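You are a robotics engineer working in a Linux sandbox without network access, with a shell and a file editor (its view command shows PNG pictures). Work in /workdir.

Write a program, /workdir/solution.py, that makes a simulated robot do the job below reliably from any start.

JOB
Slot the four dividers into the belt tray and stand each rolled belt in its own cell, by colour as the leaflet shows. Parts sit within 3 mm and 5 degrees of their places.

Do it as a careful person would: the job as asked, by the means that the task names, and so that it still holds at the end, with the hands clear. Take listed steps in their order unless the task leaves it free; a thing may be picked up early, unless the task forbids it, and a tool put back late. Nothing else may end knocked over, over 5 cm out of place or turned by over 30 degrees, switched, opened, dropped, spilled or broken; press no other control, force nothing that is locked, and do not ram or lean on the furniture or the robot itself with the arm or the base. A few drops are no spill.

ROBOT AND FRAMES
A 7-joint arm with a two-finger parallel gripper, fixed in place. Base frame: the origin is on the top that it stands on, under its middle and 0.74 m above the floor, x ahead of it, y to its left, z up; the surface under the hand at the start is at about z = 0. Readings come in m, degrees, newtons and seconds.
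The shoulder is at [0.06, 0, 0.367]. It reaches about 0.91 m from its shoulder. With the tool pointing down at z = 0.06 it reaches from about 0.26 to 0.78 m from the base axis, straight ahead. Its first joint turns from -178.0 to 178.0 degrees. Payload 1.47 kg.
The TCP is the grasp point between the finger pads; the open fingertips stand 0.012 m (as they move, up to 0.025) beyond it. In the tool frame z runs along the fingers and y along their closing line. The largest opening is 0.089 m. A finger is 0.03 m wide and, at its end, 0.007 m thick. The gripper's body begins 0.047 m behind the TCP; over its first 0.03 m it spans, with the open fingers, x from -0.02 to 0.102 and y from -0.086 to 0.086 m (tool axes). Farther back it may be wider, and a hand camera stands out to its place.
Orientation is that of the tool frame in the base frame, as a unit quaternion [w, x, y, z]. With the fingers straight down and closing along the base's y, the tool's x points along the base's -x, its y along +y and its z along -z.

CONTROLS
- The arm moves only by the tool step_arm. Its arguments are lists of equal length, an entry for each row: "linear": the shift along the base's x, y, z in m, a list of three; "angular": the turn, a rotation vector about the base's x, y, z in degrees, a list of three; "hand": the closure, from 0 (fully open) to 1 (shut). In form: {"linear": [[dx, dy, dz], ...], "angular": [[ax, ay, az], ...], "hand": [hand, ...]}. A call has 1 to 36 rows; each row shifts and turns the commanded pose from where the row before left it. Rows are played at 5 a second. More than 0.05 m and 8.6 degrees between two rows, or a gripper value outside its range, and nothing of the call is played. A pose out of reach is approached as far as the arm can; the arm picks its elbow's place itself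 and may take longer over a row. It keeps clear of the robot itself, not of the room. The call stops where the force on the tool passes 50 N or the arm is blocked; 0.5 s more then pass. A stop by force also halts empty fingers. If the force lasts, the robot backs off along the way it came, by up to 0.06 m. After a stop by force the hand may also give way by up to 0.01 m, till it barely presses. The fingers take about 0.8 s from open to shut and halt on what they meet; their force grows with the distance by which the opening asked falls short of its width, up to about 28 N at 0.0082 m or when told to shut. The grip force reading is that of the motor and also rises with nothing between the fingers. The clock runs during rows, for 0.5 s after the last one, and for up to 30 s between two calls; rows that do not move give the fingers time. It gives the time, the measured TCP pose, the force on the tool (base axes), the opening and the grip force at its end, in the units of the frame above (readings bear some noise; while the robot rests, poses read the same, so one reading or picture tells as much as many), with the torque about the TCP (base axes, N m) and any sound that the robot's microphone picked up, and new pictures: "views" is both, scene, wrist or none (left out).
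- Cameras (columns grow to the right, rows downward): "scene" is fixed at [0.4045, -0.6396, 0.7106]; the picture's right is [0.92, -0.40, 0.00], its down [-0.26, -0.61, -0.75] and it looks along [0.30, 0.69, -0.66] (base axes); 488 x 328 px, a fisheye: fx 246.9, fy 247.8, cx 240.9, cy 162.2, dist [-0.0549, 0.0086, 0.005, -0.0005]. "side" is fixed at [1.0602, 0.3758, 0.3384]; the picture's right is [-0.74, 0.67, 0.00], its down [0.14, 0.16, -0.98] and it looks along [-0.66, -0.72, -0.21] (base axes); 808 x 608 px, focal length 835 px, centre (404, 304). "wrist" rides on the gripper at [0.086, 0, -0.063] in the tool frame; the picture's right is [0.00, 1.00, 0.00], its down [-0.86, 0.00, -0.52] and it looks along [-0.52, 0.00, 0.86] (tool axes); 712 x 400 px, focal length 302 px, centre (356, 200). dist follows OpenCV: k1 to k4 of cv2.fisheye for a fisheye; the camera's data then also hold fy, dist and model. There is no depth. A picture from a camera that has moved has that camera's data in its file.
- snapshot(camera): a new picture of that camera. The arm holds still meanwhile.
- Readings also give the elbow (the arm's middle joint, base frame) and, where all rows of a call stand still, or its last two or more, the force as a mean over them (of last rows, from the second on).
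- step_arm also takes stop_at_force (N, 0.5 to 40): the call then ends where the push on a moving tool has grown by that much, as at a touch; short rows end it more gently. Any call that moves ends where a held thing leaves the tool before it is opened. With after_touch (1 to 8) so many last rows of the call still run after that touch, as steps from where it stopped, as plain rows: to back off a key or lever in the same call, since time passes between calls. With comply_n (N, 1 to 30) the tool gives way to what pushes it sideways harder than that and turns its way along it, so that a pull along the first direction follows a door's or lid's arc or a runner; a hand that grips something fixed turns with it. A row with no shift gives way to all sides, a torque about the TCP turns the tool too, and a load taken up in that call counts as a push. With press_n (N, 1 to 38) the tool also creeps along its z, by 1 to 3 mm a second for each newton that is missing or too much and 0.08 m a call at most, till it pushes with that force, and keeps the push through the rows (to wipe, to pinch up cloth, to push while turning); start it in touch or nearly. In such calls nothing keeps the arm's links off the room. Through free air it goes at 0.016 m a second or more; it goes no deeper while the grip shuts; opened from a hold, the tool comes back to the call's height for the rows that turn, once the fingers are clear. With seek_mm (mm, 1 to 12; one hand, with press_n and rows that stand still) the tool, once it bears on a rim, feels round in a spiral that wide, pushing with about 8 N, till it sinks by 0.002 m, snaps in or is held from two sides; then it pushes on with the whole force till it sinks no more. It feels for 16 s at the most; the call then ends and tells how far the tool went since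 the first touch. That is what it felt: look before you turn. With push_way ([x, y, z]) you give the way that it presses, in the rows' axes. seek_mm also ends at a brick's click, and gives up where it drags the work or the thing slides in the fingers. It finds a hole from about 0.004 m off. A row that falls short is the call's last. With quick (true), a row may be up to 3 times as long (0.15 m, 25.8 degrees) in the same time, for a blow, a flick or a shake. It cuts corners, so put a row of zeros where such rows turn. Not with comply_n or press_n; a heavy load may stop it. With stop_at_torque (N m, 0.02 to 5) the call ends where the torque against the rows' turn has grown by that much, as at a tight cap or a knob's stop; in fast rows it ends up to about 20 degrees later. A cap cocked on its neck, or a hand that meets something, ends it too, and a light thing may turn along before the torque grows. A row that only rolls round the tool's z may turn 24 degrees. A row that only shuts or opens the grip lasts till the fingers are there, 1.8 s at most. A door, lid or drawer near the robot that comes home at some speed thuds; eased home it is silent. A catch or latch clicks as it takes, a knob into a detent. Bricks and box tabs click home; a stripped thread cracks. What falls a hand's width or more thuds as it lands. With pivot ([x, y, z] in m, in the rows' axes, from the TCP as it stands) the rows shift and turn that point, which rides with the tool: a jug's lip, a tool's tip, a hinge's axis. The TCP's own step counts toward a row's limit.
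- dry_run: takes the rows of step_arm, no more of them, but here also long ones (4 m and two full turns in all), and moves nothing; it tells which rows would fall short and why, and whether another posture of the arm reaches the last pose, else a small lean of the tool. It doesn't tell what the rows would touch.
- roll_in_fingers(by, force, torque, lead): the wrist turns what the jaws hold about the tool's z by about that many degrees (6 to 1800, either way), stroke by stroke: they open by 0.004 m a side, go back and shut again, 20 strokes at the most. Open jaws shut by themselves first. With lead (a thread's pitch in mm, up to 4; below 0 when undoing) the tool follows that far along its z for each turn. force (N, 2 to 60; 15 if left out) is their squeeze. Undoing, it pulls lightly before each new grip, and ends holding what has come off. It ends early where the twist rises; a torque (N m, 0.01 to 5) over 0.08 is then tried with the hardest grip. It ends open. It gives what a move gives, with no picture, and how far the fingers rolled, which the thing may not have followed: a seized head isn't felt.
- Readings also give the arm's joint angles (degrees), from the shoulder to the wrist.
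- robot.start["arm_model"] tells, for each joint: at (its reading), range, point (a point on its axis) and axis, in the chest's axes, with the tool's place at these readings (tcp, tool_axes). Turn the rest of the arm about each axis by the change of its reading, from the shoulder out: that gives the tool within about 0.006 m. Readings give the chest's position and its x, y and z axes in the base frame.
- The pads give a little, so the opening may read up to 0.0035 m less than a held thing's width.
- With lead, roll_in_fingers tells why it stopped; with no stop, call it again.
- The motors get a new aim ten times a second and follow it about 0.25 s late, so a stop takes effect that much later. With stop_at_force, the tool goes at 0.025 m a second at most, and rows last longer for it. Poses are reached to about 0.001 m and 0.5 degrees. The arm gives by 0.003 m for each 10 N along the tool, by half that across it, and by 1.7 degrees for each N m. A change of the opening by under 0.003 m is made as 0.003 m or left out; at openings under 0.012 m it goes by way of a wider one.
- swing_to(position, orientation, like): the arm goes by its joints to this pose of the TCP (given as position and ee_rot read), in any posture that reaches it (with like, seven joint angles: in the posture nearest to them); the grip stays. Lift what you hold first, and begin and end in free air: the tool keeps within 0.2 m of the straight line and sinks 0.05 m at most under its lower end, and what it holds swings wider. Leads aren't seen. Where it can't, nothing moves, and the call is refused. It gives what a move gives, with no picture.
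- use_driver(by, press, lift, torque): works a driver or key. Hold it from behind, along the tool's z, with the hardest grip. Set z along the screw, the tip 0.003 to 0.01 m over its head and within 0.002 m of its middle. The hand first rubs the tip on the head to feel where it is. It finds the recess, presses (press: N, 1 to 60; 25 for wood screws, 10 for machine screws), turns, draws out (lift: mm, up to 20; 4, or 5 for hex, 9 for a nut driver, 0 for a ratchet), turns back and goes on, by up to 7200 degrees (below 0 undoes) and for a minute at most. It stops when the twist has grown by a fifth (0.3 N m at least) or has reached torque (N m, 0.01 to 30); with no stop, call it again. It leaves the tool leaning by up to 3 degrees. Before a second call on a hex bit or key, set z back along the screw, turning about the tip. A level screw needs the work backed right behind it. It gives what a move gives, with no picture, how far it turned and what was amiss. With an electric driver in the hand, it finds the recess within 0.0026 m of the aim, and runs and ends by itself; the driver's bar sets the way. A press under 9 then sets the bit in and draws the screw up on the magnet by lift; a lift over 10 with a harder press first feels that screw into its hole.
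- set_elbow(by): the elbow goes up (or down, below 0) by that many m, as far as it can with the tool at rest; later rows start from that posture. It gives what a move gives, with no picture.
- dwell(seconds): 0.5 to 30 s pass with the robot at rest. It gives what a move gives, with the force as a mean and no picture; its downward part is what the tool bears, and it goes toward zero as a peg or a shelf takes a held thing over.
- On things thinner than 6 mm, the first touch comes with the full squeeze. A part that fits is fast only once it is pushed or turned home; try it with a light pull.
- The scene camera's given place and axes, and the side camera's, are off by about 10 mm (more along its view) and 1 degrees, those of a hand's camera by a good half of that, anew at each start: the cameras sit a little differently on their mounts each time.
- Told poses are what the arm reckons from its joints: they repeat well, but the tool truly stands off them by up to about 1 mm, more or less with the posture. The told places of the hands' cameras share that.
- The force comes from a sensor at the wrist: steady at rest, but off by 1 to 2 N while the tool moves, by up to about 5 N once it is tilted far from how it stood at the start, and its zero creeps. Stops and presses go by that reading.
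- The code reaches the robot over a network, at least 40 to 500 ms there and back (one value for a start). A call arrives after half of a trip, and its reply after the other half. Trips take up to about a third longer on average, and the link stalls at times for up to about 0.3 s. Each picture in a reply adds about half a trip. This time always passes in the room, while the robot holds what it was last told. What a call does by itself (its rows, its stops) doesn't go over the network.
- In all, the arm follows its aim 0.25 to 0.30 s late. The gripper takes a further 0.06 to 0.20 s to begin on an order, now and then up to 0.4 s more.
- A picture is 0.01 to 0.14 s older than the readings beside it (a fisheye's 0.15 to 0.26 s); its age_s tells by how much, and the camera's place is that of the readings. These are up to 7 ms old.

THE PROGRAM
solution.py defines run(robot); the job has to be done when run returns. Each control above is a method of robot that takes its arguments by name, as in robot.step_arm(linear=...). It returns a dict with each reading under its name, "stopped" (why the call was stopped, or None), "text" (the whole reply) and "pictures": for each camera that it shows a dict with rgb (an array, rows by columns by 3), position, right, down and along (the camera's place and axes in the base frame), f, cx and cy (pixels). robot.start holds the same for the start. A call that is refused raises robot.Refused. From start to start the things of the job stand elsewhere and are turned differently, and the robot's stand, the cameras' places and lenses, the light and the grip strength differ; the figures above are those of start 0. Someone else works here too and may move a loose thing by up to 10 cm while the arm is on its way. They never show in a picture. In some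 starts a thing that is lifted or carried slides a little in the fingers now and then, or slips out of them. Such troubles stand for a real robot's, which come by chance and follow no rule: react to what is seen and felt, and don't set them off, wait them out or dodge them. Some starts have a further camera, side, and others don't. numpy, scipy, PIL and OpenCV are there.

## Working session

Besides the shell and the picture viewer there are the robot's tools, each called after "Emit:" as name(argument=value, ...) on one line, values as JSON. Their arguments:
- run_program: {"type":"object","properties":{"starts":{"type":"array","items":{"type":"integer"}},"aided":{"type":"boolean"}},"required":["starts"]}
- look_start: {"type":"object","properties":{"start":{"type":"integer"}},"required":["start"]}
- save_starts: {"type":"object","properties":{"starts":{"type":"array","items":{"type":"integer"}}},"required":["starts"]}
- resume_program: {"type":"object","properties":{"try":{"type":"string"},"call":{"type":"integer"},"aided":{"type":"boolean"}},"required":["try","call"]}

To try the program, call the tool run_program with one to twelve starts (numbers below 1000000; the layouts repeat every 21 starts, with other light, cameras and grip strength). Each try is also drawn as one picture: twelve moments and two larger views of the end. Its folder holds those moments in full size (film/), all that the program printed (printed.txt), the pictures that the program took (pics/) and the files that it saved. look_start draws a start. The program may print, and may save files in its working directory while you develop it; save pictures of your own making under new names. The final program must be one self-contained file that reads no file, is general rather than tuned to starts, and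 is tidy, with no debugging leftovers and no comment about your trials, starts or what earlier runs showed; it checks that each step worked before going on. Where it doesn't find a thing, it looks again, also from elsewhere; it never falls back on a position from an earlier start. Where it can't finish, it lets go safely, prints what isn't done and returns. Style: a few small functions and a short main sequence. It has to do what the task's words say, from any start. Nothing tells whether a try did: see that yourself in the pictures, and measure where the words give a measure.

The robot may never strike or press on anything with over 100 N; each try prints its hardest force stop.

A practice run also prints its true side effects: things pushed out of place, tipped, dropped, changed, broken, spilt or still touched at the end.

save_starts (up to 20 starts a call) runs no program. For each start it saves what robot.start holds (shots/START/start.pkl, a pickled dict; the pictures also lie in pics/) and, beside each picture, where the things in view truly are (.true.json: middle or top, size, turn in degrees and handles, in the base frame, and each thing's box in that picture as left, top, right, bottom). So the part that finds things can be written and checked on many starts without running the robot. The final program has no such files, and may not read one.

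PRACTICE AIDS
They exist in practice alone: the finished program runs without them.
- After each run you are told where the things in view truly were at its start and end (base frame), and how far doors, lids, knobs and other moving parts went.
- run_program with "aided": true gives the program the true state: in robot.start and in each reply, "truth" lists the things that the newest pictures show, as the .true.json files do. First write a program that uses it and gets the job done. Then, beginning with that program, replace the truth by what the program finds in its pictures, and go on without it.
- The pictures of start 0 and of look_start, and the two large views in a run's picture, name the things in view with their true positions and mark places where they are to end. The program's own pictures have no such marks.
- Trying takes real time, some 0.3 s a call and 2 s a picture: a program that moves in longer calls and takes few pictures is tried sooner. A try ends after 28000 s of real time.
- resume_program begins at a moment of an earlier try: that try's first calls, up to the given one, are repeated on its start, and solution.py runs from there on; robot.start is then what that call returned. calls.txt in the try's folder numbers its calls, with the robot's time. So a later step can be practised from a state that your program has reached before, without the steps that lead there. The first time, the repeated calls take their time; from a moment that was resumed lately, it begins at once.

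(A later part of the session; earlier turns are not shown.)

```bash
cd /workdir && cat p5_bench.py
```

```text
# ---------------------------------------------------------------- the bench

CRUISE = 0.18


class Bench:
    """What is known of the things on the table, and the hand's ways among them."""

    def __init__(self, arm):
        self.arm, self.tray, self.board, self.white = arm, None, None, None
        self.parts = [Divider("long divider", LONG, 0, 0)] + [
            Divider(f"{name} short divider", SHORT, x, 90)
            for name, x in (("left", -PITCH), ("middle", 0), ("right", PITCH))]
        self.held, self.grip, self.grasp, self.feet = None, None, None, []

    def blocks(self, without=None):
        blocks = ROBOT_STAND + self.feet + [Block(frame(), (9, 9), 0)]
        if self.tray is not None:
            blocks += [Block(self.tray @ frame(n * (d - TRAY_WALL / 2) + Z * TRAY_TOP),
                             (abs(n) * TRAY_WALL / 2 + t * h)[:2], 0) for n, t, d, h in rectangle_sides(TRAY_HALF)]
            blocks += [Block(raised(self.tray, TRAY_FLOOR), TRAY_HALF, 0)]
        if self.board is not None:
            blocks += [Block(raised(self.board, BOARD_TOP), BOARD_HALF, 0),
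                       Block(leaflet_plane(self.board, -0.006) @ flat(y=0.155), (0.28, 0.16), 0)]
        return blocks + [block for part in self.known(without) for block in part.blocks()]

    def known(self, without=None):
        return [part for part in self.parts if part.pose is not None and part not in (without, self.held)]

    def has_room(self, hands, points, room, without=None):
        return distances(self.blocks(without), np.vstack([apply(hand, points) for hand in hands])).min() > room

    def over_tray(self, pose):
        return is_over(pose, self.tray, TRAY_HALF)

    def check_grip(self):
        part = self.held
        if part and self.arm.width < self.grip.width - 0.004:
            self.held, part.astray = None, True
            part.pose = raised(on_table(self.arm.tool @ inv(self.grasp)), TRAY_TOP)
            raise Trouble(f"the {part.name} slipped out")

    def way_to(self, goal):
        """Up, across and down to the goal, as low as is clear of everything and easy on the wrist."""
        points = hand_points(self.arm.width)
        if self.held:
            points = np.vstack([points, apply(inv(self.grasp), self.held.body())])
        for height in np.arange(CRUISE - 0.08 * bool(self.held), 0.36, 0.02):
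            up, over = (raised(hand, max(0, height - hand[2, 3])) for hand in (self.arm.aim, goal))
            across = [up] + route(up, over)
            easy = height > CRUISE - MM or all(in_reach(hand, 10) for hand in across)
            if easy and self.has_room(across, points, 0.018):
                break
        return route(self.arm.aim, up) + across[1:] + route(over, goal)

    def travel(self, goals, beyond=None):
        """Go to the first goal that the arm can get to, and from which it could go on; gives its number."""
        arm = self.arm
        if not self.held:
            arm.rise_to(CRUISE)
            arm.raise_elbow()
        for fresh in (abs(arm.reply["joint angles"][4]) > 100, True) if goals else ():
            if fresh:
                arm.unwind(bearing(goals[0] if self.tray is None else self.tray))
            for number, goal in enumerate(goals[:6]):
                way = self.way_to(goal)
                if arm.can_follow(way + ([beyond[number]] if beyond else [])):
                    if not arm.play(way):
                        self.check_grip()
                        raise Trouble("the hand was stopped on its way")
                    return number
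        raise Trouble("the hand can't get there")

    def look_from(self, hands):
        points = hand_points(self.arm.width)
        self.travel([hand for hand in hands if in_reach(hand, 25) and self.has_room([hand], points, 0.02)])
        return self.arm.look()

    def look_down_at(self, point, height, yaw=None):
        yaw = yaw_of(self.arm.aim @ FLIP) if yaw is None else yaw
        return self.look_from(camera_on(point, yaw + turn, height + more, tilt) for more in (0, 0.05)
                              for tilt in (31, 15, 45, 0, -15) for turn in (0, -45, 45, -90, 90, -135, 135, 180))

    def look_round(self, point, far):
        """Slanting views of the point from up to three sides."""
        views = []
        for side in bearing(frame(point)) + np.array([-110, 0, 110]):
            with suppress(Trouble):
                views.append(self.look_from(camera_on(point, side + turn, far + more, tilt) for more in (0, 0.05)
                                            for tilt in (0, 12, 55, -15) for turn in (0, -25, 25)))
        return views

    # ---- the tray, the board and the leaflet

    def find_tray(self):
        """Look round until some of the tray is in view, then make sure of it from straight above."""
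        first = bearing(self.arm.aim if self.tray is None else self.tray)
        for way in wrap(first + np.array([0, 45, -45, 90, -90, 135, -135])).clip(-140, 140):
            self.arm.unwind(way)
            glimpse = search_tray(self.arm.look())
            if glimpse.quality < 0.35:
                continue
            with suppress(Trouble):
                found = search_tray(self.look_down_at(glimpse.pose[:3, 3], 0.42))
                if found.quality > 0.55:
                    facing = bearing(found.pose) - 90 if self.tray is None else yaw_of(self.tray)
                    return self.move_tray(facing_like(on_table(found.pose), facing))
        raise Trouble("the tray isn't to be seen")

    def move_tray(self, pose):
        for part in self.known():
            if self.over_tray(part.pose):
                part.pose = pose @ inv(self.tray) @ part.pose
        self.tray = pose

    def is_home(self, part, slack=1):
        return (part in self.known() and not part.astray
                and close(part.pose, part.seat_like(part.pose, self.tray), slack * np.array(part.tolerance)))

    def track_tray(self, views):
        """Follow a small shift of the tray; a dim view will do to confirm that it stands where it stood."""
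        views = [view.without(apply(part.pose, part.body()) for part in self.known() if isinstance(part, Roll))
                 for view in views]
        grid = [edges for part in self.parts[:4] if self.is_home(part) for edges in part.seated_edges]
        fits = [fit(views, lambda eye: joined([tray_edges(eye)] + grid), on_table(self.tray) @ flat(*shift),
                    (3, 3, 1, 0, 0, 1), (10, 6, 4, 3, 2)) for shift in product((0, -0.005, 0.005), repeat=2)]
        found = best_of(fits) if best_of(fits).quality > fits[0].quality + 0.03 else fits[0]
        if found.quality > 0.55:
            self.move_tray(found.pose)
        return found.quality > (0.3 if gap(found.pose, self.tray)[0] < 0.002 else 0.55)

    def check_tray(self):
        if not self.track_tray([self.look_down_at(self.tray[:3, 3], 0.3)]):
            self.find_tray()

    def calibrate(self):
        """Find how the camera sits on the hand from views all round the tray; gives the view of the whole board."""
        middle, facing = apply(self.tray, 0.04 * Z), yaw_of(self.tray) + 90
        views = [self.look_down_at(middle, 0.38, facing)]
        nearest = facing + 90 * round(wrap(bearing(self.tray) - facing) / 90)
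        for turn, x in ((-90, -0.07), (0, 0), (90, 0.07)):
            spot = apply(self.tray, (x, 0, 0.04))
            views.append(self.look_from(camera_on(spot, nearest + turn, far) for far in (0.21, 0.3)))
        found = fit_mount(views, self.tray)
        if found.quality < 0.75:
            raise Trouble("the views of the tray don't agree")
        self.tray, self.arm.mount = found.pose, inv(views[0].told) @ views[0].pose
        views[0].remount(self.arm.mount)
        return views[0]

    def read_leaflet(self, overview):
        """Find the board and its leaflet, and learn from this which belt goes where."""
        found = search_board(overview, self.tray)
        if found.quality < 0.4:
            raise Trouble("the board isn't to be seen")
        for turn, x in product((0, 180), (0.135, 0.05, 0.2)):
            self.board = facing_like(found.pose, yaw_of(self.tray) + turn)
            spot, facing = apply(self.board, (x, 0.177, 0.055)), yaw_of(self.board) - 90
            with suppress(Trouble):
                view = self.look_from(camera_on(spot, facing + way, 0.25) for way in (0, -20, 20, -40, 40, -70, 70))
                panel = search_panel(view, self.board)
                self.white, colours = read_panel(view, panel.pose) if panel.quality > 0.6 else (None, None)
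                if colours:
                    self.tray = facing_like(self.tray, yaw_of(self.board))
                    self.parts[4:] = [Roll(colour, cell) for colour, cell in zip(colours, CELLS) if colour != "buff"]
                    return
        raise Trouble("the leaflet isn't to be read")

    # ---- the parts

    def holes(self, view):
        """The hole of each colour's roll in the view."""
        plane = level_planes(view, BOARD_TOP + ROLL_TALL, 180)[0]
        return {list(HUES)[hue_misfits(ring_colour(view, hole.pose), self.white)[:-1].argmin()]: hole.pose
                for hole in search_holes(view, plane, min(0.55, 2 * view.pose[2, 3]))[::-1]
                if apply(inv(self.board), hole.pose[:3, 3])[1] < BOARD_HALF[1]}

    def bare(self, view, without=None):
        """The view without the board's light trim and the known parts."""
        trim = [apply(self.board, filled(n * (d - BOARD_TRIM) - t * h + Z * BOARD_TOP, n * d + t * h))
                for n, t, d, h in rectangle_sides(BOARD_HALF)]
        return view.without(trim + [apply(part.pose, part.body()) for part in self.known(without)])

    def unscreened(self, view, part, middle):
        """The view without what stands in front of a part with about that middle, or could be taken for it."""
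        walls = [apply(self.tray, filled(n * (d - TRAY_WALL) - t * h, n * d + t * h + Z * TRAY_TOP, 0.02))
                 for n, t, d, h in rectangle_sides(TRAY_HALF)]
        bodies = walls + [apply(other.pose, other.body()) for other in self.known(part)]
        fronts = [body[(body - middle[:3, 3])[:, :2] @ (view.pose - middle)[:2, 3] > 0] for body in bodies]
        return (view if isinstance(part, Roll) else self.bare(view, part)).without(filter(len, fronts))

    def note_rolls(self, view):
        """Keep up with where the rolls outside the tray stand."""
        holes = {colour: hole for colour, hole in self.holes(view).items() if not self.over_tray(hole)}
        for roll in self.parts[4:]:
            if roll.colour in holes and not roll.astray and not self.is_home(roll):
                if roll.pose is None or gap(roll.pose, holes[roll.colour])[0] > 0.015:
                    roll.pose = holes[roll.colour]

    def note_dividers(self, view, length):
        """Find the dividers of this length in their feet on the board; those nearest to the tray come first."""
        parts = [part for part in self.parts[:4] if part.length == length]
        missing, view = [part for part in parts if part.pose is None], self.bare(view)
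        guesses = search_dividers(view, length, THICK, 20) if missing else []
        top_edge = parts[0].body() * (1, 0, 0)
        for found in sorted((parts[0].near(view, guess.pose) for guess in guesses), key=lambda found: -found.quality):
            on_board = is_over(found.pose, self.board, BOARD_HALF)
            if missing and on_board and found.quality > 0.62 and self.has_room([found.pose], top_edge, MM):
                missing.pop(0).pose = found.pose
                self.feet += [Block(on_table(found.pose) @ flat(side * 0.368 * length, 0, FOOT_TOP), (0.01, 0.011), 0)
                              for side in (-1, 1)]
        poses = [part.pose for part in parts if part.pose is not None]
        for part, pose in zip(parts, sorted(poses, key=lambda pose: gap(pose, self.tray)[0])):
            part.pose = pose

    def floors(self, pose):
        """The heights of what a part at about this place may stand on."""
        if self.over_tray(pose):
            return [TRAY_FLOOR]
        beyond = (abs(apply(inv(self.board), pose[:3, 3])[:2]) - BOARD_HALF).max()
        return [BOARD_TOP] * int(beyond < 0.02) + [0] * int(beyond > -0.02)

    def measure_roll(self, view, hole):
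        """A roll stands upright, or leans off the board's edge."""
        shape = roll_top_edges if self.over_tray(hole) else roll_edges
        found = fit_roll(view, hole, shape, [(floor + ROLL_TALL, 0 * Z) for floor in self.floors(hole)], STANDING)
        local = apply(inv(self.board), hole[:3, 3])
        leans = [(0.041, 21 * self.board[:3, :3] @ np.cross(Z, n)) for n, _, d, _ in rectangle_sides(BOARD_HALF)
                 if -0.02 < local @ n - d < 0.045]
        leaning = fit_roll(view, hole, shape, leans, LEANING)
        return leaning if leaning.quality > found.quality and tilt_of(leaning.pose) > 12 else found

    def measure(self, part, view):
        """The pose of a part that stands about where it was, or None."""
        if isinstance(part, Divider):
            found = best_of(part.near(view, raised(on_table(part.pose), floor + TALL))
                            for floor in self.floors(part.pose))
        else:
            hole = self.holes(view).get(part.colour)
            found = best_of([] if hole is None else [self.measure_roll(view, hole)])
        return found.pose if found.quality > 0.55 else None

    def stations(self, first=None):
        """Views from above: of the first pose from two sides, then over the board and the table round it."""
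        spots = [] if first is None else [(*apply(inv(self.board), first[:3, 3])[:2], turn) for turn in (0, 120)]
        for x, y, turn in spots + [(-0.22, -0.08, 0), (0.22, -0.08, 0), (0, 0, 0), (-0.3, -0.05, 90), (0.25, -0.05, 90),
                                   (0, -0.25, 0), (-0.3, -0.25, 90), (0.3, -0.25, -90), (-0.45, 0, -90), (0.45, 0, 90)]:
            with suppress(Trouble):
                yield self.look_down_at(apply(self.board, (x, y, 0.04)), 0.3, yaw_of(self.board) + 90 + turn)

    def take_stock(self, overview):
        for view in chain([overview], islice(self.stations(), 3)):
            self.note_rolls(view)
            self.note_dividers(view, LONG)
            self.note_dividers(view, SHORT)
            if len(self.known()) == len(self.parts):
                return

    def confirm(self, part):
        """Look closely at where the part was last seen; True if it stands there or thereabouts."""
        for _ in range(3):
            last = part.pose
            if last is None or part.astray:
                break
            with suppress(Trouble):
                view = self.look_down_at(last[:3, 3], 0.19)
                self.note_rolls(view)
                found = self.measure(part, view)
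                part.pose = part.pose if found is None else found
                if found is not None and gap(last, found)[0] < 0.03:
                    return True
            if part.pose is last:
                break
        return False

    def sight(self, part, view):
        """Level frames on the sight line to what, in this view, is most likely the part."""
        eye, blocks = view.pose[:3, 3], self.blocks(part)

        def likelihood(found):
            return found.quality - (0 if part.pose is None else gap(found.pose, part.pose)[0])

        seen = [found for found in part.sightings(self.bare(view, part), self.white)
                if apply(inv(self.board), found.pose[:3, 3])[1] < BOARD_HALF[1] + 0.02]
        fits = [part.anyhow([self.unscreened(view, part, found.pose)], [found.pose], blocks, self.white)
                for found in sorted(seen, key=likelihood)[-3:]]
        fits = [found for found in fits if found.quality > 0.45]
        if not fits:
            return []
        middle = part.middle(max(fits, key=likelihood).pose)
        sight = middle[:3, 3] - eye
        return [flat(*eye + sight * (z - eye[2]) / sight[2], yaw_along(middle)) for z in (0.015, 0.03, 0.045, 0.06)]

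    def pin_down(self, part, views, middles):
        """Take the part's pose from views from all round, whichever way it stands or lies; False if it isn't there."""
        views, blocks = [self.unscreened(view, part, middles[1]) for view in views], self.blocks(part)
        found = part.anyhow(views, middles, blocks, self.white)
        if found.quality > 0.3:
            middle = part.middle(found.pose)
            lower = [flat(*middle[:3, 3] - depth * Z, yaw_along(middle)) for depth in (0, 0.012, 0.024)]
            found = best_of([found, part.anyhow(views, lower, blocks, self.white)])
        if found.quality < 0.5:
            return False
        self.note(part, found.pose)
        return True

    def locate(self, part):
        """Find the part where it stood, else wherever it has been put or has fallen."""
        if self.confirm(part):
            return
        for view in self.stations(part.pose):
            last = part.pose
            self.note_rolls(view)
            if part.pose is not last and self.confirm(part):
                return
            middles = self.sight(part, view)
            views = self.look_round(middles[1][:3, 3], 0.2 + part.half[0] / 3) if middles else []
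            if views and self.pin_down(part, [view] + views, middles):
                return
        part.astray = True
        raise Trouble(f"the {part.name} isn't to be seen")

    def verify(self, part, pose):
        """Take this measured pose for the part's; if there is none or it isn't right, look again more closely."""
        if pose is not None:
            self.note(part, pose)
        if pose is None or not self.is_home(part):
            self.locate(part)

    def note(self, part, pose, within=(0.003, 3)):
        """Take this pose for the part's; it is astray unless it stands upright on what lies there."""
        upright = [raised(on_table(pose), floor + part.tall) for floor in self.floors(pose)]
        part.pose, part.astray = pose, not any(close(pose, other, within) for other in upright)
```

```bash
cd /workdir && cat p6_job.py
```

```text
# ---------------------------------------------------------------- the job

HOVER = 0.05
SPARE_SPOTS = ([(x, y, BOARD_TOP) for x, y in ((0, 0.068), (0, 0.125), (0.21, 0.07), (-0.22, -0.06), (0.22, -0.04))]
               + [(x, -0.2, 0) for x in (0, -0.1, 0.1, -0.2, 0.2)])
NUDGES = MM * np.array([(0, 0), (0, 0), (0.7, 0), (-0.7, 0)])


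def above(hand):
    """The hand drawn back as nearly upward as it can be with a part between its fingers."""
    return frame(HOVER * unit(Z - hand[2, 1] * hand[:3, 1])) @ hand


def spare_places(bench, part, turns=(frame(),)):
    """Free places on the table where the part can be put down, turned like this and then any way round."""
    places, body = [], part.body()
    for (x, y, floor), yaw, turn in product(SPARE_SPOTS, range(0, 360, 90), turns):
        spot, turned = bench.board @ flat(x, y, floor, yaw), apply(turn, body)
        if bench.has_room([raised(spot, 0.0085)], turned * (1, 1, 0), 0.008, part):
            places.append(raised(spot, -turned[:, 2].min()) @ turn)
    return places


def works(bench, part, pose, grip):
    """Whether the hand can come and go with this grip where the part has that pose."""
    hands = pose @ grip.hand, above(pose @ grip.hand)
    return (tilt_of(hands[0] @ FLIP) < 76 and all(map(in_reach, hands))
            and all(bench.has_room(hands, hand_points(width), MM, part) for width in (grip.width, grip.opening)))


def destinations(bench, part):
    """Lists of places for the part, the best first: seated, upright, to be taken up from its top, or just turned."""
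    yield [raised(bench.tray @ seat, part.drop) for seat in part.seats]
    yield spare_places(bench, part)
    if part.astray:
        turned = spare_places(bench, part, part.half_turns)
        righting = [grip for grip in part.rescue_grips() if tilt_of(grip.hand @ FLIP) < 70]
        yield [place for place in [bench.tray @ ledge for ledge in part.ledges] + turned
               if any(works(bench, part, place @ grip.lean, grip) for grip in righting)]
        yield turned


def plans(bench, part):
    """Some unlike grips, each with the place that it takes the part to."""
    def cost(grip):
        hand = part.pose @ grip.lean @ grip.hand
        return grip.cost + 60 * max(0, 0.19 - posture(hand)[0]) + max(0, tilt_of(hand @ FLIP) - 40) / 30

    def usable(grips):
        return sorted((grip for grip in grips if works(bench, part, part.pose @ grip.lean, grip)), key=cost)

    def is_new(grip):
        return all(gap(grip.lean @ grip.hand, other.lean @ other.hand)[1] > 14 for other, _ in found)

    grips, found = usable(part.grips()), []
    if part.astray or not grips:
        grips += usable(part.rescue_grips())
    for places in destinations(bench, part):
        most = len(found) + 4
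        for grip in grips:
            if len(found) < most and is_new(grip):
                handiest = sorted(places, key=lambda place: abs(twist(place @ grip.hand)))
                found += islice(((grip, place) for place in handiest if works(bench, part, place, grip)), 1)
        if len(found) > max(1, part.misses()):
            break
    return found


def pushes(bench, part):
    """Ways for the shut fingers to push the part to where they get round it: the hand's poses from start to end."""
    body, blocks, fingers = apply(part.pose, part.body()), bench.blocks(part), hand_points(0.006)
    middle, grips = body.mean(0), [grip for grip in part.rescue_grips() if tilt_of(grip.lean) < 1]

    def hits(shift):
        return np.sum(distances(blocks, body + shift + 0.003 * Z) <= 0)

    for far, yaw in product(np.arange(0.02, 0.11, 0.01), yaw_of(bench.tray) + np.arange(0, 360, 90)):
        way, steps = heading(yaw), np.arange(0, far + 0.009, 0.003)
        if (max(hits(step * way) for step in steps) <= hits(0)
                and any(works(bench, part, frame(far * way) @ part.pose, grip) for grip in grips)):
            behind = middle * (1, 1, 0) + way * (((body - middle) @ way).min() - 0.02)
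            for depth, aside, turn in product((0.0045, 0.003), MM * np.array([0, 2, -2, 4, -4, 6, -6]), (0, 180)):
                start = behind + aside * np.cross(Z, way) + Z * (body[:, 2].max() - depth + fingertip(0))
                hands = [hand_pose(start + step * way, yaw + turn) for step in steps]
                if in_reach(hands[0]) and in_reach(hands[-1]) and bench.has_room(hands[::4], fingers, MM, part):
                    yield hands
                    break


def push_clear(bench, part):
    """Push a part that lies too close to something out into the open."""
    arm, ways = bench.arm, list(islice(pushes(bench, part), 2))
    arm.grip(0)
    hands = ways[bench.travel([above(hands[0]) for hands in ways], [hands[0] for hands in ways])]
    if arm.move(hands[0], 0.005, stop_at_force=6) or close(arm.tool, hands[0], (0.0025, 2)):
        arm.play(hands, stop_at_force=6)
    arm.move(above(arm.aim))
    part.astray = True


def pick_up(bench, part):
    """Take the part and lift it; gives where it is to go."""
    arm, options = bench.arm, plans(bench, part)
    if not options:
        if not bench.is_home(part, 3):
            push_clear(bench, part)
        raise Trouble(f"the fingers didn't get round the {part.name}")
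    options = options[part.misses() % len(options):]
    part.tried += ((part.pose, part.astray),)
    hands = [part.pose @ grip.lean @ grip.hand for grip, _ in options]
    grip, place = options[bench.travel([above(hand) for hand in hands], hands)]
    arm.grip(grip.opening)
    if not part.astray:
        found = part.near(arm.look(), part.pose)
        if found.quality < 0.45:
            raise Trouble(f"the {part.name} has moved")
        part.pose = found.pose
    hand = part.pose @ grip.lean @ grip.hand
    arm.move(above(hand))
    reached = arm.move(hand, 0.005, stop_at_force=6) or close(arm.tool, hand, (0.0025, 2))
    if reached:
        arm.grip(0)
    if not reached or not -0.004 < arm.width - grip.width < 0.008:
        arm.grip(grip.opening)
        arm.move(above(hand))
        raise Trouble(f"the fingers missed the {part.name}")
    bench.held, bench.grip, bench.grasp = part, grip, grip.hand
    arm.move(raised(hand, HOVER), 0.01)
    bench.check_grip()
    return place


def sight_in(bench, part, seat):
    """Hover over the seat and measure the held part and the tray; gives the hand's pose for setting it down."""
    arm = bench.arm
    for _ in range(2):
        views, hand = [], bench.tray @ seat @ bench.grasp
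        for back in part.backs:
            hover = frame((HOVER + part.drop) * Z - back * heading(yaw_of(hand @ FLIP))) @ hand
            if close(arm.aim, hover, (0.05, 15)):
                arm.move(hover, 0.02)
            else:
                bench.travel([hover])
            views.append(arm.look())
        bench.check_grip()
        found = part.in_hand(views, bench.grasp)
        if found.quality > 0.4:
            bench.grasp = inv(found.pose)
            if bench.track_tray([view.without([apply(view.tool @ found.pose, part.body())]) for view in views]):
                return bench.tray @ seat @ bench.grasp
    raise Trouble(f"the {part.name} and the tray aren't to be seen together")


def slot_in(bench, divider, seat):
    """Lower the divider into its grooves, feeling for them, and press it home."""
    arm = bench.arm
    for nudge in NUDGES:
        goal = sight_in(bench, divider, seat) @ inv(bench.grasp) @ flat(*nudge) @ bench.grasp
        arm.settle(raised(goal, TALL + 0.008))
        goal = frame(arm.aim[:3, 3] - raised(goal, TALL + 0.008)[:3, 3]) @ goal
        if arm.move(raised(goal, TALL - 0.004), 0.0015, stop_at_force=3):
            arm.move(raised(goal, -0.003), 0.002, stop_at_force=8)
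            if arm.tool[2, 3] < goal[2, 3] + 0.007:
                return
        arm.rise_to(goal[2, 3] + HOVER, 0.01)
    raise Trouble(f"the {divider.name} doesn't go in")


def stand_in(bench, roll, seat):
    """Lower the roll into its cell until the fingertips are just over the rim."""
    arm = bench.arm
    for _ in range(3):
        goal = sight_in(bench, roll, seat @ flat(yaw=-roll.release_turn))
        goal = raised(goal, max(-MM, TRAY_TOP + MM - apply(goal, hand_points(bench.grip.width))[:, 2].min()))
        arm.move(raised(goal, 0.035))
        if arm.move(raised(goal, 0.008), 0.005, stop_at_force=4):
            arm.move(goal, 0.002, stop_at_force=4)
        if arm.tool[2, 3] < goal[2, 3] + 0.006:
            return
        arm.rise_to(goal[2, 3] + HOVER, 0.01)
    raise Trouble(f"the {roll.name} doesn't go down")


def let_go(bench):
    arm, part = bench.arm, bench.held
    bench.check_grip()
    arm.grip(bench.grip.opening)
    bench.held = None
    bench.note(part, arm.tool @ inv(bench.grasp), (0.015, 10))
    arm.move(above(arm.aim), 0.015)


def put_down(bench, places):
    """Lower what is held until it touches, at one of the places if the hand gets there, else where it came from."""
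    arm, part = bench.arm, bench.held
    hands = [place @ bench.grasp for place in places[:5] + [part.pose]]
    with suppress(Trouble):
        bench.travel([raised(hand, 0.03) for hand in hands], hands)
    if bench.held:
        lowest = apply(arm.aim @ inv(bench.grasp), part.body())[:, 2].min()
        arm.move(raised(arm.aim, -lowest - 0.006), 0.002, stop_at_force=6)
        let_go(bench)


def seat_held(bench, part, seat):
    """Put the held part into its seat and see how it stands; if it doesn't go in, put it aside."""
    try:
        (slot_in if isinstance(part, Divider) else stand_in)(bench, part, seat)
    except Trouble:
        if bench.held:
            put_down(bench, [place for place in spare_places(bench, part) if works(bench, part, place, bench.grip)])
        bench.check_tray()
        raise
    let_go(bench)
    view = bench.arm.look()
    bench.track_tray([view])
    bench.verify(part, bench.measure(part, view))


def put_home(bench, part):
    """Take the part to its seat, or a step on its way there."""
    bench.arm.grip(part.opening)
    bench.locate(part)
    if bench.is_home(part):
        return
    place = pick_up(bench, part)
    if close(place, part.seat_like(place, bench.tray), (0.015, 1)):
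        seat_held(bench, part, inv(bench.tray) @ part.seat_like(place, bench.tray))
    else:
        put_down(bench, [place])
    if not bench.is_home(part):
        raise Trouble(f"the {part.name} isn't in its place yet")


def inspect(bench, parts):
    """Measure the tray and these parts in it from two sides."""
    spot = apply(bench.tray, TRAY_TOP * Z)
    facing = yaw_of(bench.tray) + 45 + 90 * round(wrap(bearing(bench.tray) - yaw_of(bench.tray) - 90) / 90)
    views = [bench.look_from(camera_on(spot, facing + turn, far, tilt) for far in (0.22, 0.28) for tilt in (20, 0, 31))
             for turn in (0, 90)]
    if not bench.track_tray(views):
        bench.find_tray()
        raise Trouble("the tray has moved")
    for part in parts:
        if bench.is_home(part, 3):
            shape = roll_top_edges if isinstance(part, Roll) else part.edges
            found = fit(views, shape, part.pose, part.in_cell, (6, 4, 3, 2, 2))
            bench.verify(part, found.pose if found.quality > 0.4 else None)


def persist(step, *arguments, tries):
    """Try the step until it works; False if it never does."""
    for _ in range(tries):
        try:
            step(*arguments)
            return True
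        except Trouble as trouble:
            print(f"Going on, as {trouble}.")
    return False


def fill(bench, parts):
    """Put these parts home, again if need be; True once they are seen to sit right."""
    for _ in range(4):
        for part in parts:
            if not bench.is_home(part):
                persist(put_home, bench, part, tries=6)
        if persist(inspect, bench, parts, tries=3) and all(map(bench.is_home, parts)):
            return True
    return False


def survey(bench):
    bench.board = None
    bench.find_tray()
    overview = bench.calibrate()
    bench.read_leaflet(overview)
    bench.take_stock(overview)


def run(robot):
    bench = Bench(Arm(robot))
    if not persist(survey, bench, tries=3):
        print("Not done: nothing is placed, as the tray and its leaflet weren't made out.")
    elif not all(fill(bench, bench.parts[:count]) for count in (1, 4, len(bench.parts))):
        left = [part.name for part in bench.parts if not bench.is_home(part)]
        print(f"Not done: {', '.join(left) or 'the last check'}.")
    bench.arm.rise_to(CRUISE)
```

```bash
cd /workdir && cat p2_vision.py
```

```text
# ---------------------------------------------------------------- pictures

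class View:
    """A wrist picture; mount is the camera's true pose in its told one."""

    def __init__(self, reply, mount):
        picture = reply["pictures"]["wrist"]
        self.rgb = np.asarray(picture["rgb"], np.float32)
        self.focal, self.centre = picture["f"], np.array([picture["cx"], picture["cy"]]) - 0.5
        axes = Rotation.from_matrix(np.column_stack([picture[name] for name in ("right", "down", "along")]))
        self.tool = frame(reply["position"], axes.as_rotvec(degrees=True)) @ inv(frame(turn=turn_of(CAMERA)))
        self.told, self.width = self.tool @ CAMERA, reply["gripper_width"]
        self.remount(mount)

    def remount(self, mount):
        self.pose, self.free = self.told @ mount, np.ones(self.rgb.shape[:2], np.uint8)
        self.free = self.without(apply(self.tool, filled(*box)) for box in finger_boxes(self.width)).free

    def from_hand(self):
        """The same view in the tool's frame."""
        view = copy(self)
        view.pose = inv(self.tool) @ self.pose
        return view

    def without(self, bodies):
        """The same view without what lies behind these convex bodies, each given by points."""
        view = copy(self)
        view.free = self.free.copy()
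        for points in bodies:
            if apply(inv(self.pose), points)[:, 2].min() > 0.005:
                hull = cv2.convexHull(self.pixels(points).round().astype(np.int32))
                cv2.fillConvexPoly(view.free, hull, 0)
                cv2.polylines(view.free, [hull], True, 0, 7)
        return view

    def pixels(self, points):
        seen = apply(inv(self.pose), points)
        return self.focal * seen[..., :2] / np.maximum(seen[..., 2:], 1e-3) + self.centre

    def colours(self, pixels):
        """Colours at a 2-D array of pixels, and which of these are in view."""
        pixels = pixels.astype(np.float32)
        return (cv2.remap(self.rgb, pixels, None, cv2.INTER_LINEAR, borderMode=cv2.BORDER_REPLICATE),
                cv2.remap(self.free, pixels, None, cv2.INTER_NEAREST) > 0)

    def plan(self, plane, half, step):
        """The picture laid onto the plane's x and y: colours, which are in view, and their places."""
        xs, ys = (np.arange(-round(h / step), round(h / step) + 1) * step for h in half)
        places = np.stack(np.broadcast_arrays(xs[None], ys[:, None], 0.0), -1).astype(np.float32)
        return *self.colours(self.pixels(apply(plane, places))), places


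def told_pose(reply):
    w, *vector = reply["ee_rot"]
    return frame(reply["position"], Rotation.from_quat([*vector, w]).as_rotvec(degrees=True))


# ---------------------------------------------------------------- fitting known shapes to edges

# Points on a shape's edges, the edges' directions, the ways off the shape across them,
# and the colour direction in which the shape stands out there (zero if unknown).
Edges = namedtuple("Edges", "at along off tint")
Fit = namedtuple("Fit", "pose quality")
BROWN, WOOD, DARK, ANY = np.array([(1, -0.6, -0.6), (1, 0.3, -0.9), (-1, -1, -1), (0, 0, 0)], float)


def line(start, end, off, tint, step):
    start, end = np.asarray(start, float), np.asarray(end, float)
    count = max(2, round(np.linalg.norm(end - start) / step))
    at = start + (np.arange(count)[:, None] + 0.5) / count * (end - start)
    return Edges(at, *(np.tile(v, (count, 1)) for v in (end - start, off, tint)))


def uprights(edges):
    """Lines down a part's side, each given by a point on it and the way off it."""
    return [line(at - Z * (at[2] + 0.003), at - Z * (at[2] + 0.026), off, ANY, 0.0023) for at, off in edges]


def joined(parts):
    return Edges(*(np.concatenate(field) for field in zip(*parts)))


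def rectangle_sides(half):
    """Outward normal, direction, distance from the middle and half length of each side."""
    return [(sign * normal, along, half[i], half[1 - i])
            for i, (normal, along) in enumerate(((X, Y), (Y, X))) for sign in (-1, 1)]


def board_edges(eye):
    return joined(line(n * d - t * h + Z * BOARD_TOP, n * d + t * h + Z * BOARD_TOP, n, DARK, 0.01)
                  for n, t, d, h in rectangle_sides(BOARD_HALF - BOARD_TRIM))


def tray_edges(eye):
    parts = []
    for n, t, d, h in rectangle_sides(TRAY_HALF):
        if eye @ n < d:
            parts.append(line(n * d - t * h + Z * TRAY_TOP, n * d + t * h + Z * TRAY_TOP, n, BROWN, 0.006))
        inside = eye @ n < d - TRAY_WALL
        face = n * (d - TRAY_WALL)
        rim = face + Z * (TRAY_FLOOR + 0.5 * MM if inside else TRAY_TOP)
        for middle in np.arange(PITCH / 2 - h + 0.006, h, PITCH):
            ends = [t * (middle + side * (PITCH - GROOVE) / 2) for side in (-1, 1)]
            parts.append(line(rim + ends[0] + t * 0.004, rim + ends[1] - t * 0.004, -n, BROWN, 0.006))
            for side, end in zip((-1, 1), ends):
                if abs(end @ t) < h - 0.02:
                    top = face + end + Z * TRAY_TOP
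                    parts.append(line(top + n * 0.5 * MM, top + n * 3.5 * MM, side * t, ANY, MM))
                    if inside and side * (eye - top) @ t < 0:
                        parts.append(line(top - Z * 0.002, top - Z * 0.024, side * t, ANY, 0.004))
    return joined(parts)


def divider_edges(length):
    notches = (-PITCH, 0, PITCH) if length == LONG else ()
    stops = [-length / 2] + [n + side * NOTCH_MOUTH for n in notches for side in (-1, 1)] + [length / 2]

    def edges(eye):
        parts, across = [], []
        for side in (-1, 1):
            face = Y * side * THICK / 2
            parts += [line(face + X * a, face + X * b, side * Y, WOOD, 0.003)
                      for a, b in zip(stops[::2], stops[1::2])]
            if side * eye[1] > 0.03:
                parts.append(line(face + (-length / 2, 0, MM - TALL), face + (length / 2, 0, MM - TALL),
                                  -Z, WOOD, 0.008))
            across.append((side * length / 2, 0, side * X, WOOD))
            if side * eye[0] > length / 2 + 0.01:
                across.append((side * length / 2, MM - TALL, -Z, WOOD))
                parts += uprights((X * side * length / 2 + off * THICK / 2, off) for off in (-Y, Y))
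        for notch, side in product(notches, (-1, 1)):
            chamfer_hidden = side * (eye[0] - notch) > eye[2] / 2
            half, z = (NOTCH_MOUTH, 0) if chamfer_hidden else (GROOVE / 2, -0.0023)
            across.append((notch + side * half, z, -side * X, -DARK))
        return joined(parts + [line((x, -0.002, z), (x, 0.002, z), off, tint, 0.5 * MM) for x, z, off, tint in across])
    return edges


def divider_outline(length):
    """A divider's outline from any side; the long one is notched from above, a short one from below."""
    notches, rim = ((-PITCH, 0, PITCH), 0) if length == LONG else ((0,), -TALL)
    cuts = [(notch + side * GROOVE / 2, z) for notch in notches
            for side, z in ((-1, rim), (-1, -TALL / 2), (1, -TALL / 2), (1, rim))]
    corners = [x * X + z * Z for x, z in [(-length / 2, -TALL - rim), (-length / 2, rim), *cuts,
                                          (length / 2, rim), (length / 2, -TALL - rim)]]
    sides = [(a, b, unit(np.cross(b - a, Y)) * (1 if length == LONG else -1))
             for a, b in zip(corners, corners[1:] + corners[:1])]

    def edges(eye):
        parts = []
        for (a, b, off), face in product(sides, (-Y, Y)):
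            seen = [way for way in (off, face) if (eye - a - face * THICK / 2) @ way > 0]
            if seen:
                parts.append(line(a + face * THICK / 2, b + face * THICK / 2, off + face,
                                  WOOD if len(seen) == 1 else ANY, np.linalg.norm(b - a) ** 0.5 / 70))
        return joined(parts)
    return edges


def arc(angles, radii, z, outward, tint=ANY):
    ray = np.column_stack([np.cos(np.radians(angles)), np.sin(np.radians(angles)), 0 * angles])
    return Edges(ray * np.reshape(radii, (-1, 1)) + Z * z, np.cross(Z, ray), outward * ray,
                 np.tile(tint, (len(ray), 1)))


def spiral(angles):
    """Radius of the roll's outer turn, from the belt's end round to it again."""
    return 0.0219 + 0.0036 * (angles % 360) / 360


def roll_flanks(eye):
    """The two outlines of the roll's side, the near part of its foot, and the buckle's uprights."""
    facing = np.degrees(np.arctan2(eye[1], eye[0]))
    half = np.degrees(np.arccos(min(1, ROLL_WIDE / 2 / np.hypot(*eye[:2]))))
    if half < 45:
        return []
    angles = facing + np.linspace(-half, half, 15)
    foot = arc(angles, np.where(abs(wrap(angles - BUCKLE_AT)) < 30, BUCKLE_RADIUS, spiral(angles)), MM - ROLL_TALL, 1)
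    angles = BUCKLE_AT + np.array([-29.8, -24.7, 24.7, 29.8])
    buckle = arc(angles[abs(wrap(angles - facing)) < half - 15], BUCKLE_RADIUS, 0, 1)
    return [foot] + uprights(zip(foot.at[::14], foot.off[::14])) + uprights(zip(buckle.at, buckle.along))


def roll_top_edges(eye):
    outer, inner, buckle = np.arange(6, 360, 5.0), np.arange(-135, 205, 10.0), np.arange(-53, 3, 5.0)
    ends = [(0, 0.0226, 0.0245, 1, ANY), (214, 0.0059, 0.0078, -1, -DARK),
            (-56.3, 0.0258, 0.0274, -1, ANY), (4.8, 0.0258, 0.0274, 1, ANY)]
    return joined([arc(outer, spiral(outer), 0, 1), arc(inner, 0.0063 + 0.0037 * inner / 360, 0, -1, -DARK),
                   arc(buckle, BUCKLE_RADIUS, 0.3 * MM, 1)]
                  + [line(heading(angle) * start, heading(angle) * end, heading(angle + 90 * side), tint, 0.2 * MM)
                     for angle, start, end, side, tint in ends])


def roll_edges(eye):
    return joined([roll_top_edges(eye)] + roll_flanks(eye))


def roll_outline(eye):
    """A roll seen from any side; its bottom is the mirror image of its top."""
    def mirrored(edges):
        return Edges(edges.at * mirror - ROLL_TALL * Z, edges.along * mirror, edges.off * mirror, edges.tint)

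    mirror = (1, 1, -1)
    mirrored_eye = eye * mirror - ROLL_TALL * Z
    if max(eye[2], mirrored_eye[2]) < 0.04 and roll_flanks(eye):
        return joined(roll_flanks(eye) + [mirrored(roll_flanks(mirrored_eye)[0])])
    return roll_edges(eye) if eye[2] > 0 else mirrored(roll_edges(mirrored_eye))


def match_edges(view, shape, pose, reach):
    """For the shape's points in view: the points, the picture's edges near them, their normals and strengths."""
    edges = shape(apply(inv(pose), view.pose[:3, 3]))
    at = view.pixels(apply(pose, edges.at))
    along, off = (view.pixels(apply(pose, edges.at + 1e-4 * way)) - at for way in (edges.along, edges.off))
    along /= np.linalg.norm(along, axis=1, keepdims=True) + 1e-12
    normal = along[:, ::-1] * (1, -1)
    normal *= np.sign((normal * off).sum(1, keepdims=True))
    steps = np.arange(-reach - 1.5, reach + 1.6, 0.5)
    strips = [view.colours(at[:, None] + steps[:, None] * normal[:, None] + k * along[:, None]) for k in (-1, 0, 1)]
    profile, shown = np.mean([colours for colours, _ in strips], 0), strips[1][1].all(1)
    drop = profile[:, :-4] + profile[:, 1:-3] - profile[:, 3:-1] - profile[:, 4:]
    strength = np.linalg.norm(drop, axis=2) / (profile.mean((1, 2))[:, None] + 40)
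    strength *= np.where((drop * edges.tint[:, None]).sum(2) < 0, 0.15, 1)
    before, peak, after = strength[:, :-2], strength[:, 1:-1], strength[:, 2:]
    steps = steps[3:-3]
    merit = np.sqrt(peak) * (peak >= before) * (peak >= after) * np.exp(-0.7 * (steps / reach) ** 2)
    best = np.arange(len(at)), merit.argmax(1)
    shift = steps[best[1]] + 0.25 * np.clip((after - before)[best] / ((2 * peak - before - after)[best] + 1e-9), -1, 1)
    weight = (merit[best] > 0) * np.minimum(peak[best] / 0.3, 1)
    return edges.at[shown], (at + shift[:, None] * normal)[shown], normal[shown], weight[shown]


def fit(views, shape, pose, spread, reaches, mount_spread=None):
    """Move the shape onto the edges seen in the views.

    spread is how far the pose may be off along (mm) and about (degrees) its own axes, and reaches are the
    search widths in pixels. With mount_spread the views' common camera mount is fitted, too.
    """
    scale = np.concatenate([spread, mount_spread or [0] * 6]) * np.tile([MM] * 3 + [1] * 3, 2)
    mount, free = inv(views[0].told) @ views[0].pose, np.flatnonzero(scale)

    def moved(amounts):
        change = np.zeros(12)
        change[free] = amounts * scale[free]
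        if mount_spread:
            for view in views:
                view.pose = view.told @ mount @ frame(change[6:9], change[9:])
        return pose @ frame(change[:3], change[3:6])

    def misses(amounts):
        placed = moved(amounts)
        return np.concatenate([((view.pixels(apply(placed, at)) - found) * normal).sum(1)
                               for view, (at, found, normal, _) in zip(views, matches)])

    amounts, prior = np.zeros(len(free)), np.eye(len(free))
    for reach in reaches:
        matches = [match_edges(view, shape, moved(amounts), reach) for view in views]
        strength = np.concatenate([match[3] for match in matches])
        if len(strength) < 20:
            return Fit(pose, 0.0)
        miss = misses(amounts)
        slopes = np.column_stack([(misses(amounts + 0.01 * way) - miss) / 0.01 for way in prior])
        step = np.zeros(len(free))
        for softness in (0.6, 0.4, 0.3, 0.25):
            weight = 0.5 * strength / (1 + ((miss + slopes @ step) / (softness * reach)) ** 2) ** 2
            step = -np.linalg.solve(slopes.T * weight @ slopes + prior, slopes.T * weight @ miss + amounts)
        amounts += step
    agreement = np.exp(-(misses(amounts) / (0.5 * reaches[-1])) ** 2)
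    return Fit(moved(amounts), float(np.mean(strength * agreement)))


def best_of(fits):
    return max(fits, key=lambda found: found.quality, default=Fit(None, 0.0))


def fit_mount(views, tray):
    """Fit the tray in each view alone, then the camera's mount on which all views agree; gives the tray."""
    corners = filled((*-TRAY_HALF, TRAY_FLOOR), (*TRAY_HALF, TRAY_TOP))

    def poses(p):
        return frame(p[:3] * (0.004, 0.004, 0.008), p[3:6] * 0.5), tray @ flat(p[6] * 0.02, p[7] * 0.02, 0, p[8])

    def misses(p):
        mount, placed = poses(p)
        return np.r_[p, np.ravel([apply(view.told @ mount @ pose, corners) - apply(placed, corners)
                                  for view, pose in zip(views, seen)]) / 0.002]

    placed = tray
    for span, step in (((0.024, 0.024, 0.018), 0.0121), ((0.007, 0.007, 0.007), 0.0071)):
        starts = [placed @ frame(shift) for shift in filled(np.negative(span), span, step)]
        seen = [inv(view.pose) @ best_of(fit([view], tray_edges, start, (8, 8, 8, 1, 1, 2), (12, 8, 5, 3, 2))
                                         for start in starts).pose for view in views]
        mount, placed = poses(least_squares(misses, np.zeros(9), loss="soft_l1").x)
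        for view in views:
            view.remount(mount)
    return fit(views, tray_edges, placed, (3, 3, 0, 0, 0, 1), (9, 5, 3, 2, 2), (3, 3, 3, 0.6, 0.6, 0.6))


# ---------------------------------------------------------------- searching pictures

MAT, TABLE, PAPER = (70, 73, 76), (175, 168, 145), (200, 200, 195)
WALNUT, FELT, BEECH = (105, 68, 52), (180, 168, 135), (215, 185, 135)


def tones(rgb):
    """Lightness, redness and yellowness, on which exposure and colour cast act as mere offsets."""
    mix = np.array([(0.3, 0.4, 0.3), (2.5, -2.5, 0), (0, 1.5, -1.5)], np.float32)
    return np.log(np.asarray(rgb, np.float32) + 12) @ mix.T


def peaks(score, least, count):
    rows, columns = np.nonzero((score >= cv2.dilate(score, np.ones((9, 9)))) & (score > least))
    order = np.argsort(-score[rows, columns])[:count]
    return list(zip(rows[order], columns[order]))


def search(view, planes, half, step, bands, count=1, least=0.3):
    """The best places, on any of the planes, for nested rectangles given as (half size, colour or None)."""
    size = np.round(np.array(bands[0][0]) / step).astype(int)
    xs, ys = np.meshgrid(*(abs(np.arange(-n, n + 1)) * step for n in size))
    pattern, used = np.zeros(xs.shape + (3,), np.float32), np.zeros(xs.shape, np.float32)
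    for (half_x, half_y), colour in bands:
        inside = (xs <= half_x + step / 4) & (ys <= half_y + step / 4)
        pattern[inside], used[inside] = tones(colour or MAT), colour is not None
    pattern = (pattern - pattern[used > 0].mean(0)) * used[..., None]
    pattern /= np.sqrt((pattern ** 2).sum() * used.sum())
    found = []
    for plane in planes:
        rgb, shown, places = view.plan(plane, half, step)
        if shown.any():
            image = tones(rgb)
            image = (image - np.float32(cv2.mean(image, shown.view(np.uint8))[:3])) * shown[..., None]
            match = sum(cv2.filter2D(image[..., i], -1, pattern[..., i]) for i in range(3))
            mean, square = (cv2.filter2D(v, -1, used / used.sum()) for v in (image, (image ** 2).sum(2)))
            score = match / np.sqrt(np.maximum(square - (mean ** 2).sum(2), 0) + 0.02)
            found += [Fit(plane @ frame(places[at]), score[at]) for at in peaks(score, least, count)]
    distinct = []
    for candidate in sorted(found, key=lambda f: -f.quality):
        if all(gap(candidate.pose, other.pose)[0] > 0.015 for other in distinct):
            distinct.append(candidate)
    return distinct[:count]


def level_planes(view, z, turn):
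    """Level planes, turned in steps through half a turn, about the spot that the camera looks at."""
    eye, axis = view.pose[:3, 3], view.pose[:3, 2]
    spot = eye + axis * (z - eye[2]) / axis[2]
    return [flat(*spot, yaw) for yaw in np.arange(0, 180, turn)]


def search_tray(view):
    """The tray, empty or filled; one that is partly out of view counts for less."""
    def weighed(found):
        top = apply(found.pose, filled((*-TRAY_HALF, TRAY_TOP), (*TRAY_HALF, TRAY_TOP), 0.02))
        return Fit(found.pose, found.quality * np.sqrt(view.colours(view.pixels(top)[None])[1].mean()))

    rim = [(TRAY_HALF + 0.024, MAT), (TRAY_HALF + 0.006, None), (TRAY_HALF, WALNUT), (TRAY_HALF - 0.011, None)]
    rough = [found for bands in (rim + [(TRAY_HALF - 0.022, FELT)], rim)
             for found in search(view, level_planes(view, TRAY_TOP, 5), (0.6, 0.6), 0.005, bands, 2)]
    starts = [on_table(found.pose) @ flat(x, y) for found in rough for x, y in product((0, -0.008, 0.008), repeat=2)]
    return best_of(weighed(fit([view], tray_edges, start, (8, 8, 6, 0, 0, 3), (8, 5, 3, 2))) for start in starts)


def search_board(view, tray):
    """The board on which the tray stands."""
    bands = [(BOARD_HALF + 0.02, TABLE), (BOARD_HALF - BOARD_TRIM, MAT), (BOARD_HALF - 0.025, None)]
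    rough = search(view, level_planes(view, BOARD_TOP, 4), (0.6, 0.6), 0.005, bands, 20, least=0.15)
    rough = [found for found in rough if is_over(tray, found.pose, BOARD_HALF - TRAY_HALF / 2)]
    starts = [on_table(found.pose) @ flat(y=aside, yaw=turn)
              for found, aside, turn in product(rough[:4], (0, -0.008, 0.008), (0, -2, 2))]
    return best_of(fit([view], board_edges, start, (8, 8, 0, 0, 0, 3), (10, 6, 3, 2)) for start in starts)


def search_dividers(view, length, width, count):
    half = np.array([length, width]) / 2
    bands = [(half + (0.010, 0.006), (90, 80, 65)), (half, BEECH)]
    planes = level_planes(view, BOARD_TOP + TALL, 0.4 / length)
    return search(view, planes, [min(0.44, 1.4 * view.pose[2, 3])] * 2, max(0.002, width / 3), bands, count)


def search_holes(view, plane, half):
    """Everything on the plane that looks like a dark hole in an even ring of a roll's size."""
    step = 0.00125
    rgb, shown, places = view.plan(plane, (half, half), step)
    image = np.log(rgb + 25)
    radii = np.hypot(*np.meshgrid(*[np.arange(-16, 17, dtype=np.float32) * step] * 2))
    hole, ring = (inside / inside.sum() for inside in (radii < 0.0065, abs(radii - 0.014) < 0.0035))
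    around = cv2.filter2D(image, -1, ring)
    unevenness = (cv2.filter2D(image ** 2, -1, ring) - around ** 2).mean(2)
    score = shown * (around - cv2.filter2D(image, -1, hole)).mean(2) / np.sqrt(unevenness + 0.1 ** 2)
    return [Fit(plane @ frame(places[at]), score[at]) for at in peaks(score, 3.2, 12)]


def ring_colour(view, pose, radii=(0.011, 0.0145, 0.018)):
    angles = np.arange(0, 360, 12.0)
    colours, shown = view.colours(view.pixels(apply(pose, [arc(angles, r, 0, 1).at for r in radii])))
    return np.median(colours[shown] if shown.any() else colours.reshape(-1, 3), 0)


def hue_misfits(colours, white):
    """How unlike each of the HUES these colours are."""
    shares = colours / white
    hues = -np.diff(shares) / (shares.max(-1, keepdims=True) + 1e-6)
    return np.linalg.norm(hues[..., None, :] - list(HUES.values()), axis=-1)


def coloured(rgb, colour, white):
    """Which of these pixels are most like that one of the HUES, and light enough to tell."""
    alike = hue_misfits(rgb, white).argmin(-1) == list(HUES).index(colour)
    return alike & ((rgb / white).max(-1) > (0.7 if colour == "white" else 0.12))


def search_colour(view, colour, white):
    """Patches of this colour that are about as large as a roll."""
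    plane = level_planes(view, BOARD_TOP + ROLL_TALL, 180)[0]
    rgb, shown, places = view.plan(plane, (0.4, 0.4), 0.003)
    layers = np.float32(np.dstack([(shown & coloured(rgb, colour, white)) * rgb.max(-1) ** 2, shown])) + 1e-3
    small, large = (cv2.GaussianBlur(layers, (0, 0), sigma) for sigma in (4, 12))
    score = (small[..., 0] - small[..., 1] * large[..., 0] / large[..., 1]) / max(small[..., 0].max(), 30 ** 2)
    return [Fit(plane @ frame(places[at]), score[at]) for at in peaks(score, 0.12, 12)]


def fit_patches(views, colour, white, middles, stances):
    """Poses of a roll's middle, the best first, in which it covers the patches of its colour and little else."""
    def summed_votes(view):
        patches = np.uint8(coloured(cv2.GaussianBlur(view.rgb, (0, 0), 0.8), colour, white))
        votes = view.free * (2 * np.float32(cv2.morphologyEx(patches, cv2.MORPH_CLOSE, np.ones((7, 7)))) - 1)
        return np.pad(votes[1:-1, 1:], ((1, 1), (1, 0))).cumsum(1)

    def covered(pose, view, sums):
        """The sum of the votes inside the outline, taken as an integral along it."""
        hull = cv2.convexHull(np.float32(view.pixels(apply(pose, rims))))
        sides = np.roll(hull, -1, 0) - hull
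        path = hull + sides * np.float32([[1], [3], [5], [7]]) / 8
        return cv2.remap(sums, path, None, cv2.INTER_LINEAR, borderMode=cv2.BORDER_REPLICATE).mean(1) @ sides[:, 0, 1]

    def settled(start):
        def moved(amounts):
            return start @ frame(0.01 * amounts[:3], (*20 * amounts[3:], 0))

        best = minimize(lambda amounts: -sum(covered(moved(amounts), *pair) for pair in zip(views, votes)),
                        np.zeros(5), method="Nelder-Mead", bounds=[(-2.5, 2.5)] * 5,
                        options=dict(initial_simplex=np.eye(6, 5), xatol=0.02, fatol=10))
        return Fit(moved(best.x), -best.fun)

    rims = np.vstack([arc(np.arange(0, 360, 20.0), ROLL_WIDE / 2, z, 1).at for z in (-ROLL_TALL / 2, ROLL_TALL / 2)])
    votes = [summed_votes(view) for view in views]
    middle = flat(*best_of(map(settled, middles)).pose[:3, 3])
    return [found.pose for found in sorted((settled(middle @ stance) for stance in stances), key=lambda f: -f.quality)]


def fit_roll(view, hole, shape, stances, spread):
    """The roll whose hole lies on the sight line to that pose; stances are heights of its top with leans."""
    eye, sight = view.pose[:3, 3], hole[:3, 3] - view.pose[:3, 3]
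    reaches = np.array([4, 3, 2, 2]) * max(1, 0.19 / np.linalg.norm(sight))
    rough = [fit([view], shape, frame(eye + sight * (top - eye[2]) / sight[2], lean) @ flat(yaw=yaw) @ frame(-HOLE_AT),
                 spread, reaches[:2]) for top, lean in stances for yaw in range(0, 360, 10)]
    rough.sort(key=lambda found: -found.quality)
    return best_of(fit([view], shape, found.pose, spread, reaches) for found in rough[:8])


def leaflet_plane(board, back):
    """The leaflet's face, with its foot so far behind the board."""
    return board @ frame((0, BOARD_HALF[1] + back, 0), (90 - LEAFLET_LEAN) * X)


def search_panel(view, board):
    """The leaflet's picture of the finished tray from above."""
    half = TRAY_HALF * PRINT_SCALE
    bands = [(half + 0.005, PAPER), (half + MM, None), (half, WALNUT), (half - 0.0035, None)]
    planes = [leaflet_plane(board, back) @ flat(y=0.1, yaw=yaw)
              for back in (-0.004, 0.004, 0.012) for yaw in range(-4, 5)]
    return best_of(search(view, planes, (0.32, 0.14), MM, bands))


def read_panel(view, panel):
    """The paper's white, and the colour in each cell (buff in the empty one)."""
    rgb, shown, _ = view.plan(panel @ flat(y=-0.042), (0.06, 0.003), MM)
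    white = np.median(rgb[shown], 0)
    printed = panel @ np.diag([PRINT_SCALE] * 3 + [1])
    misfits = np.array([hue_misfits(ring_colour(view, printed @ flat(*cell)), white) for cell in CELLS])
    cells, colours = linear_sum_assignment(misfits)
    return white, [list(HUES)[i] for i in colours] if misfits[cells, colours].max() < 0.2 else None
```

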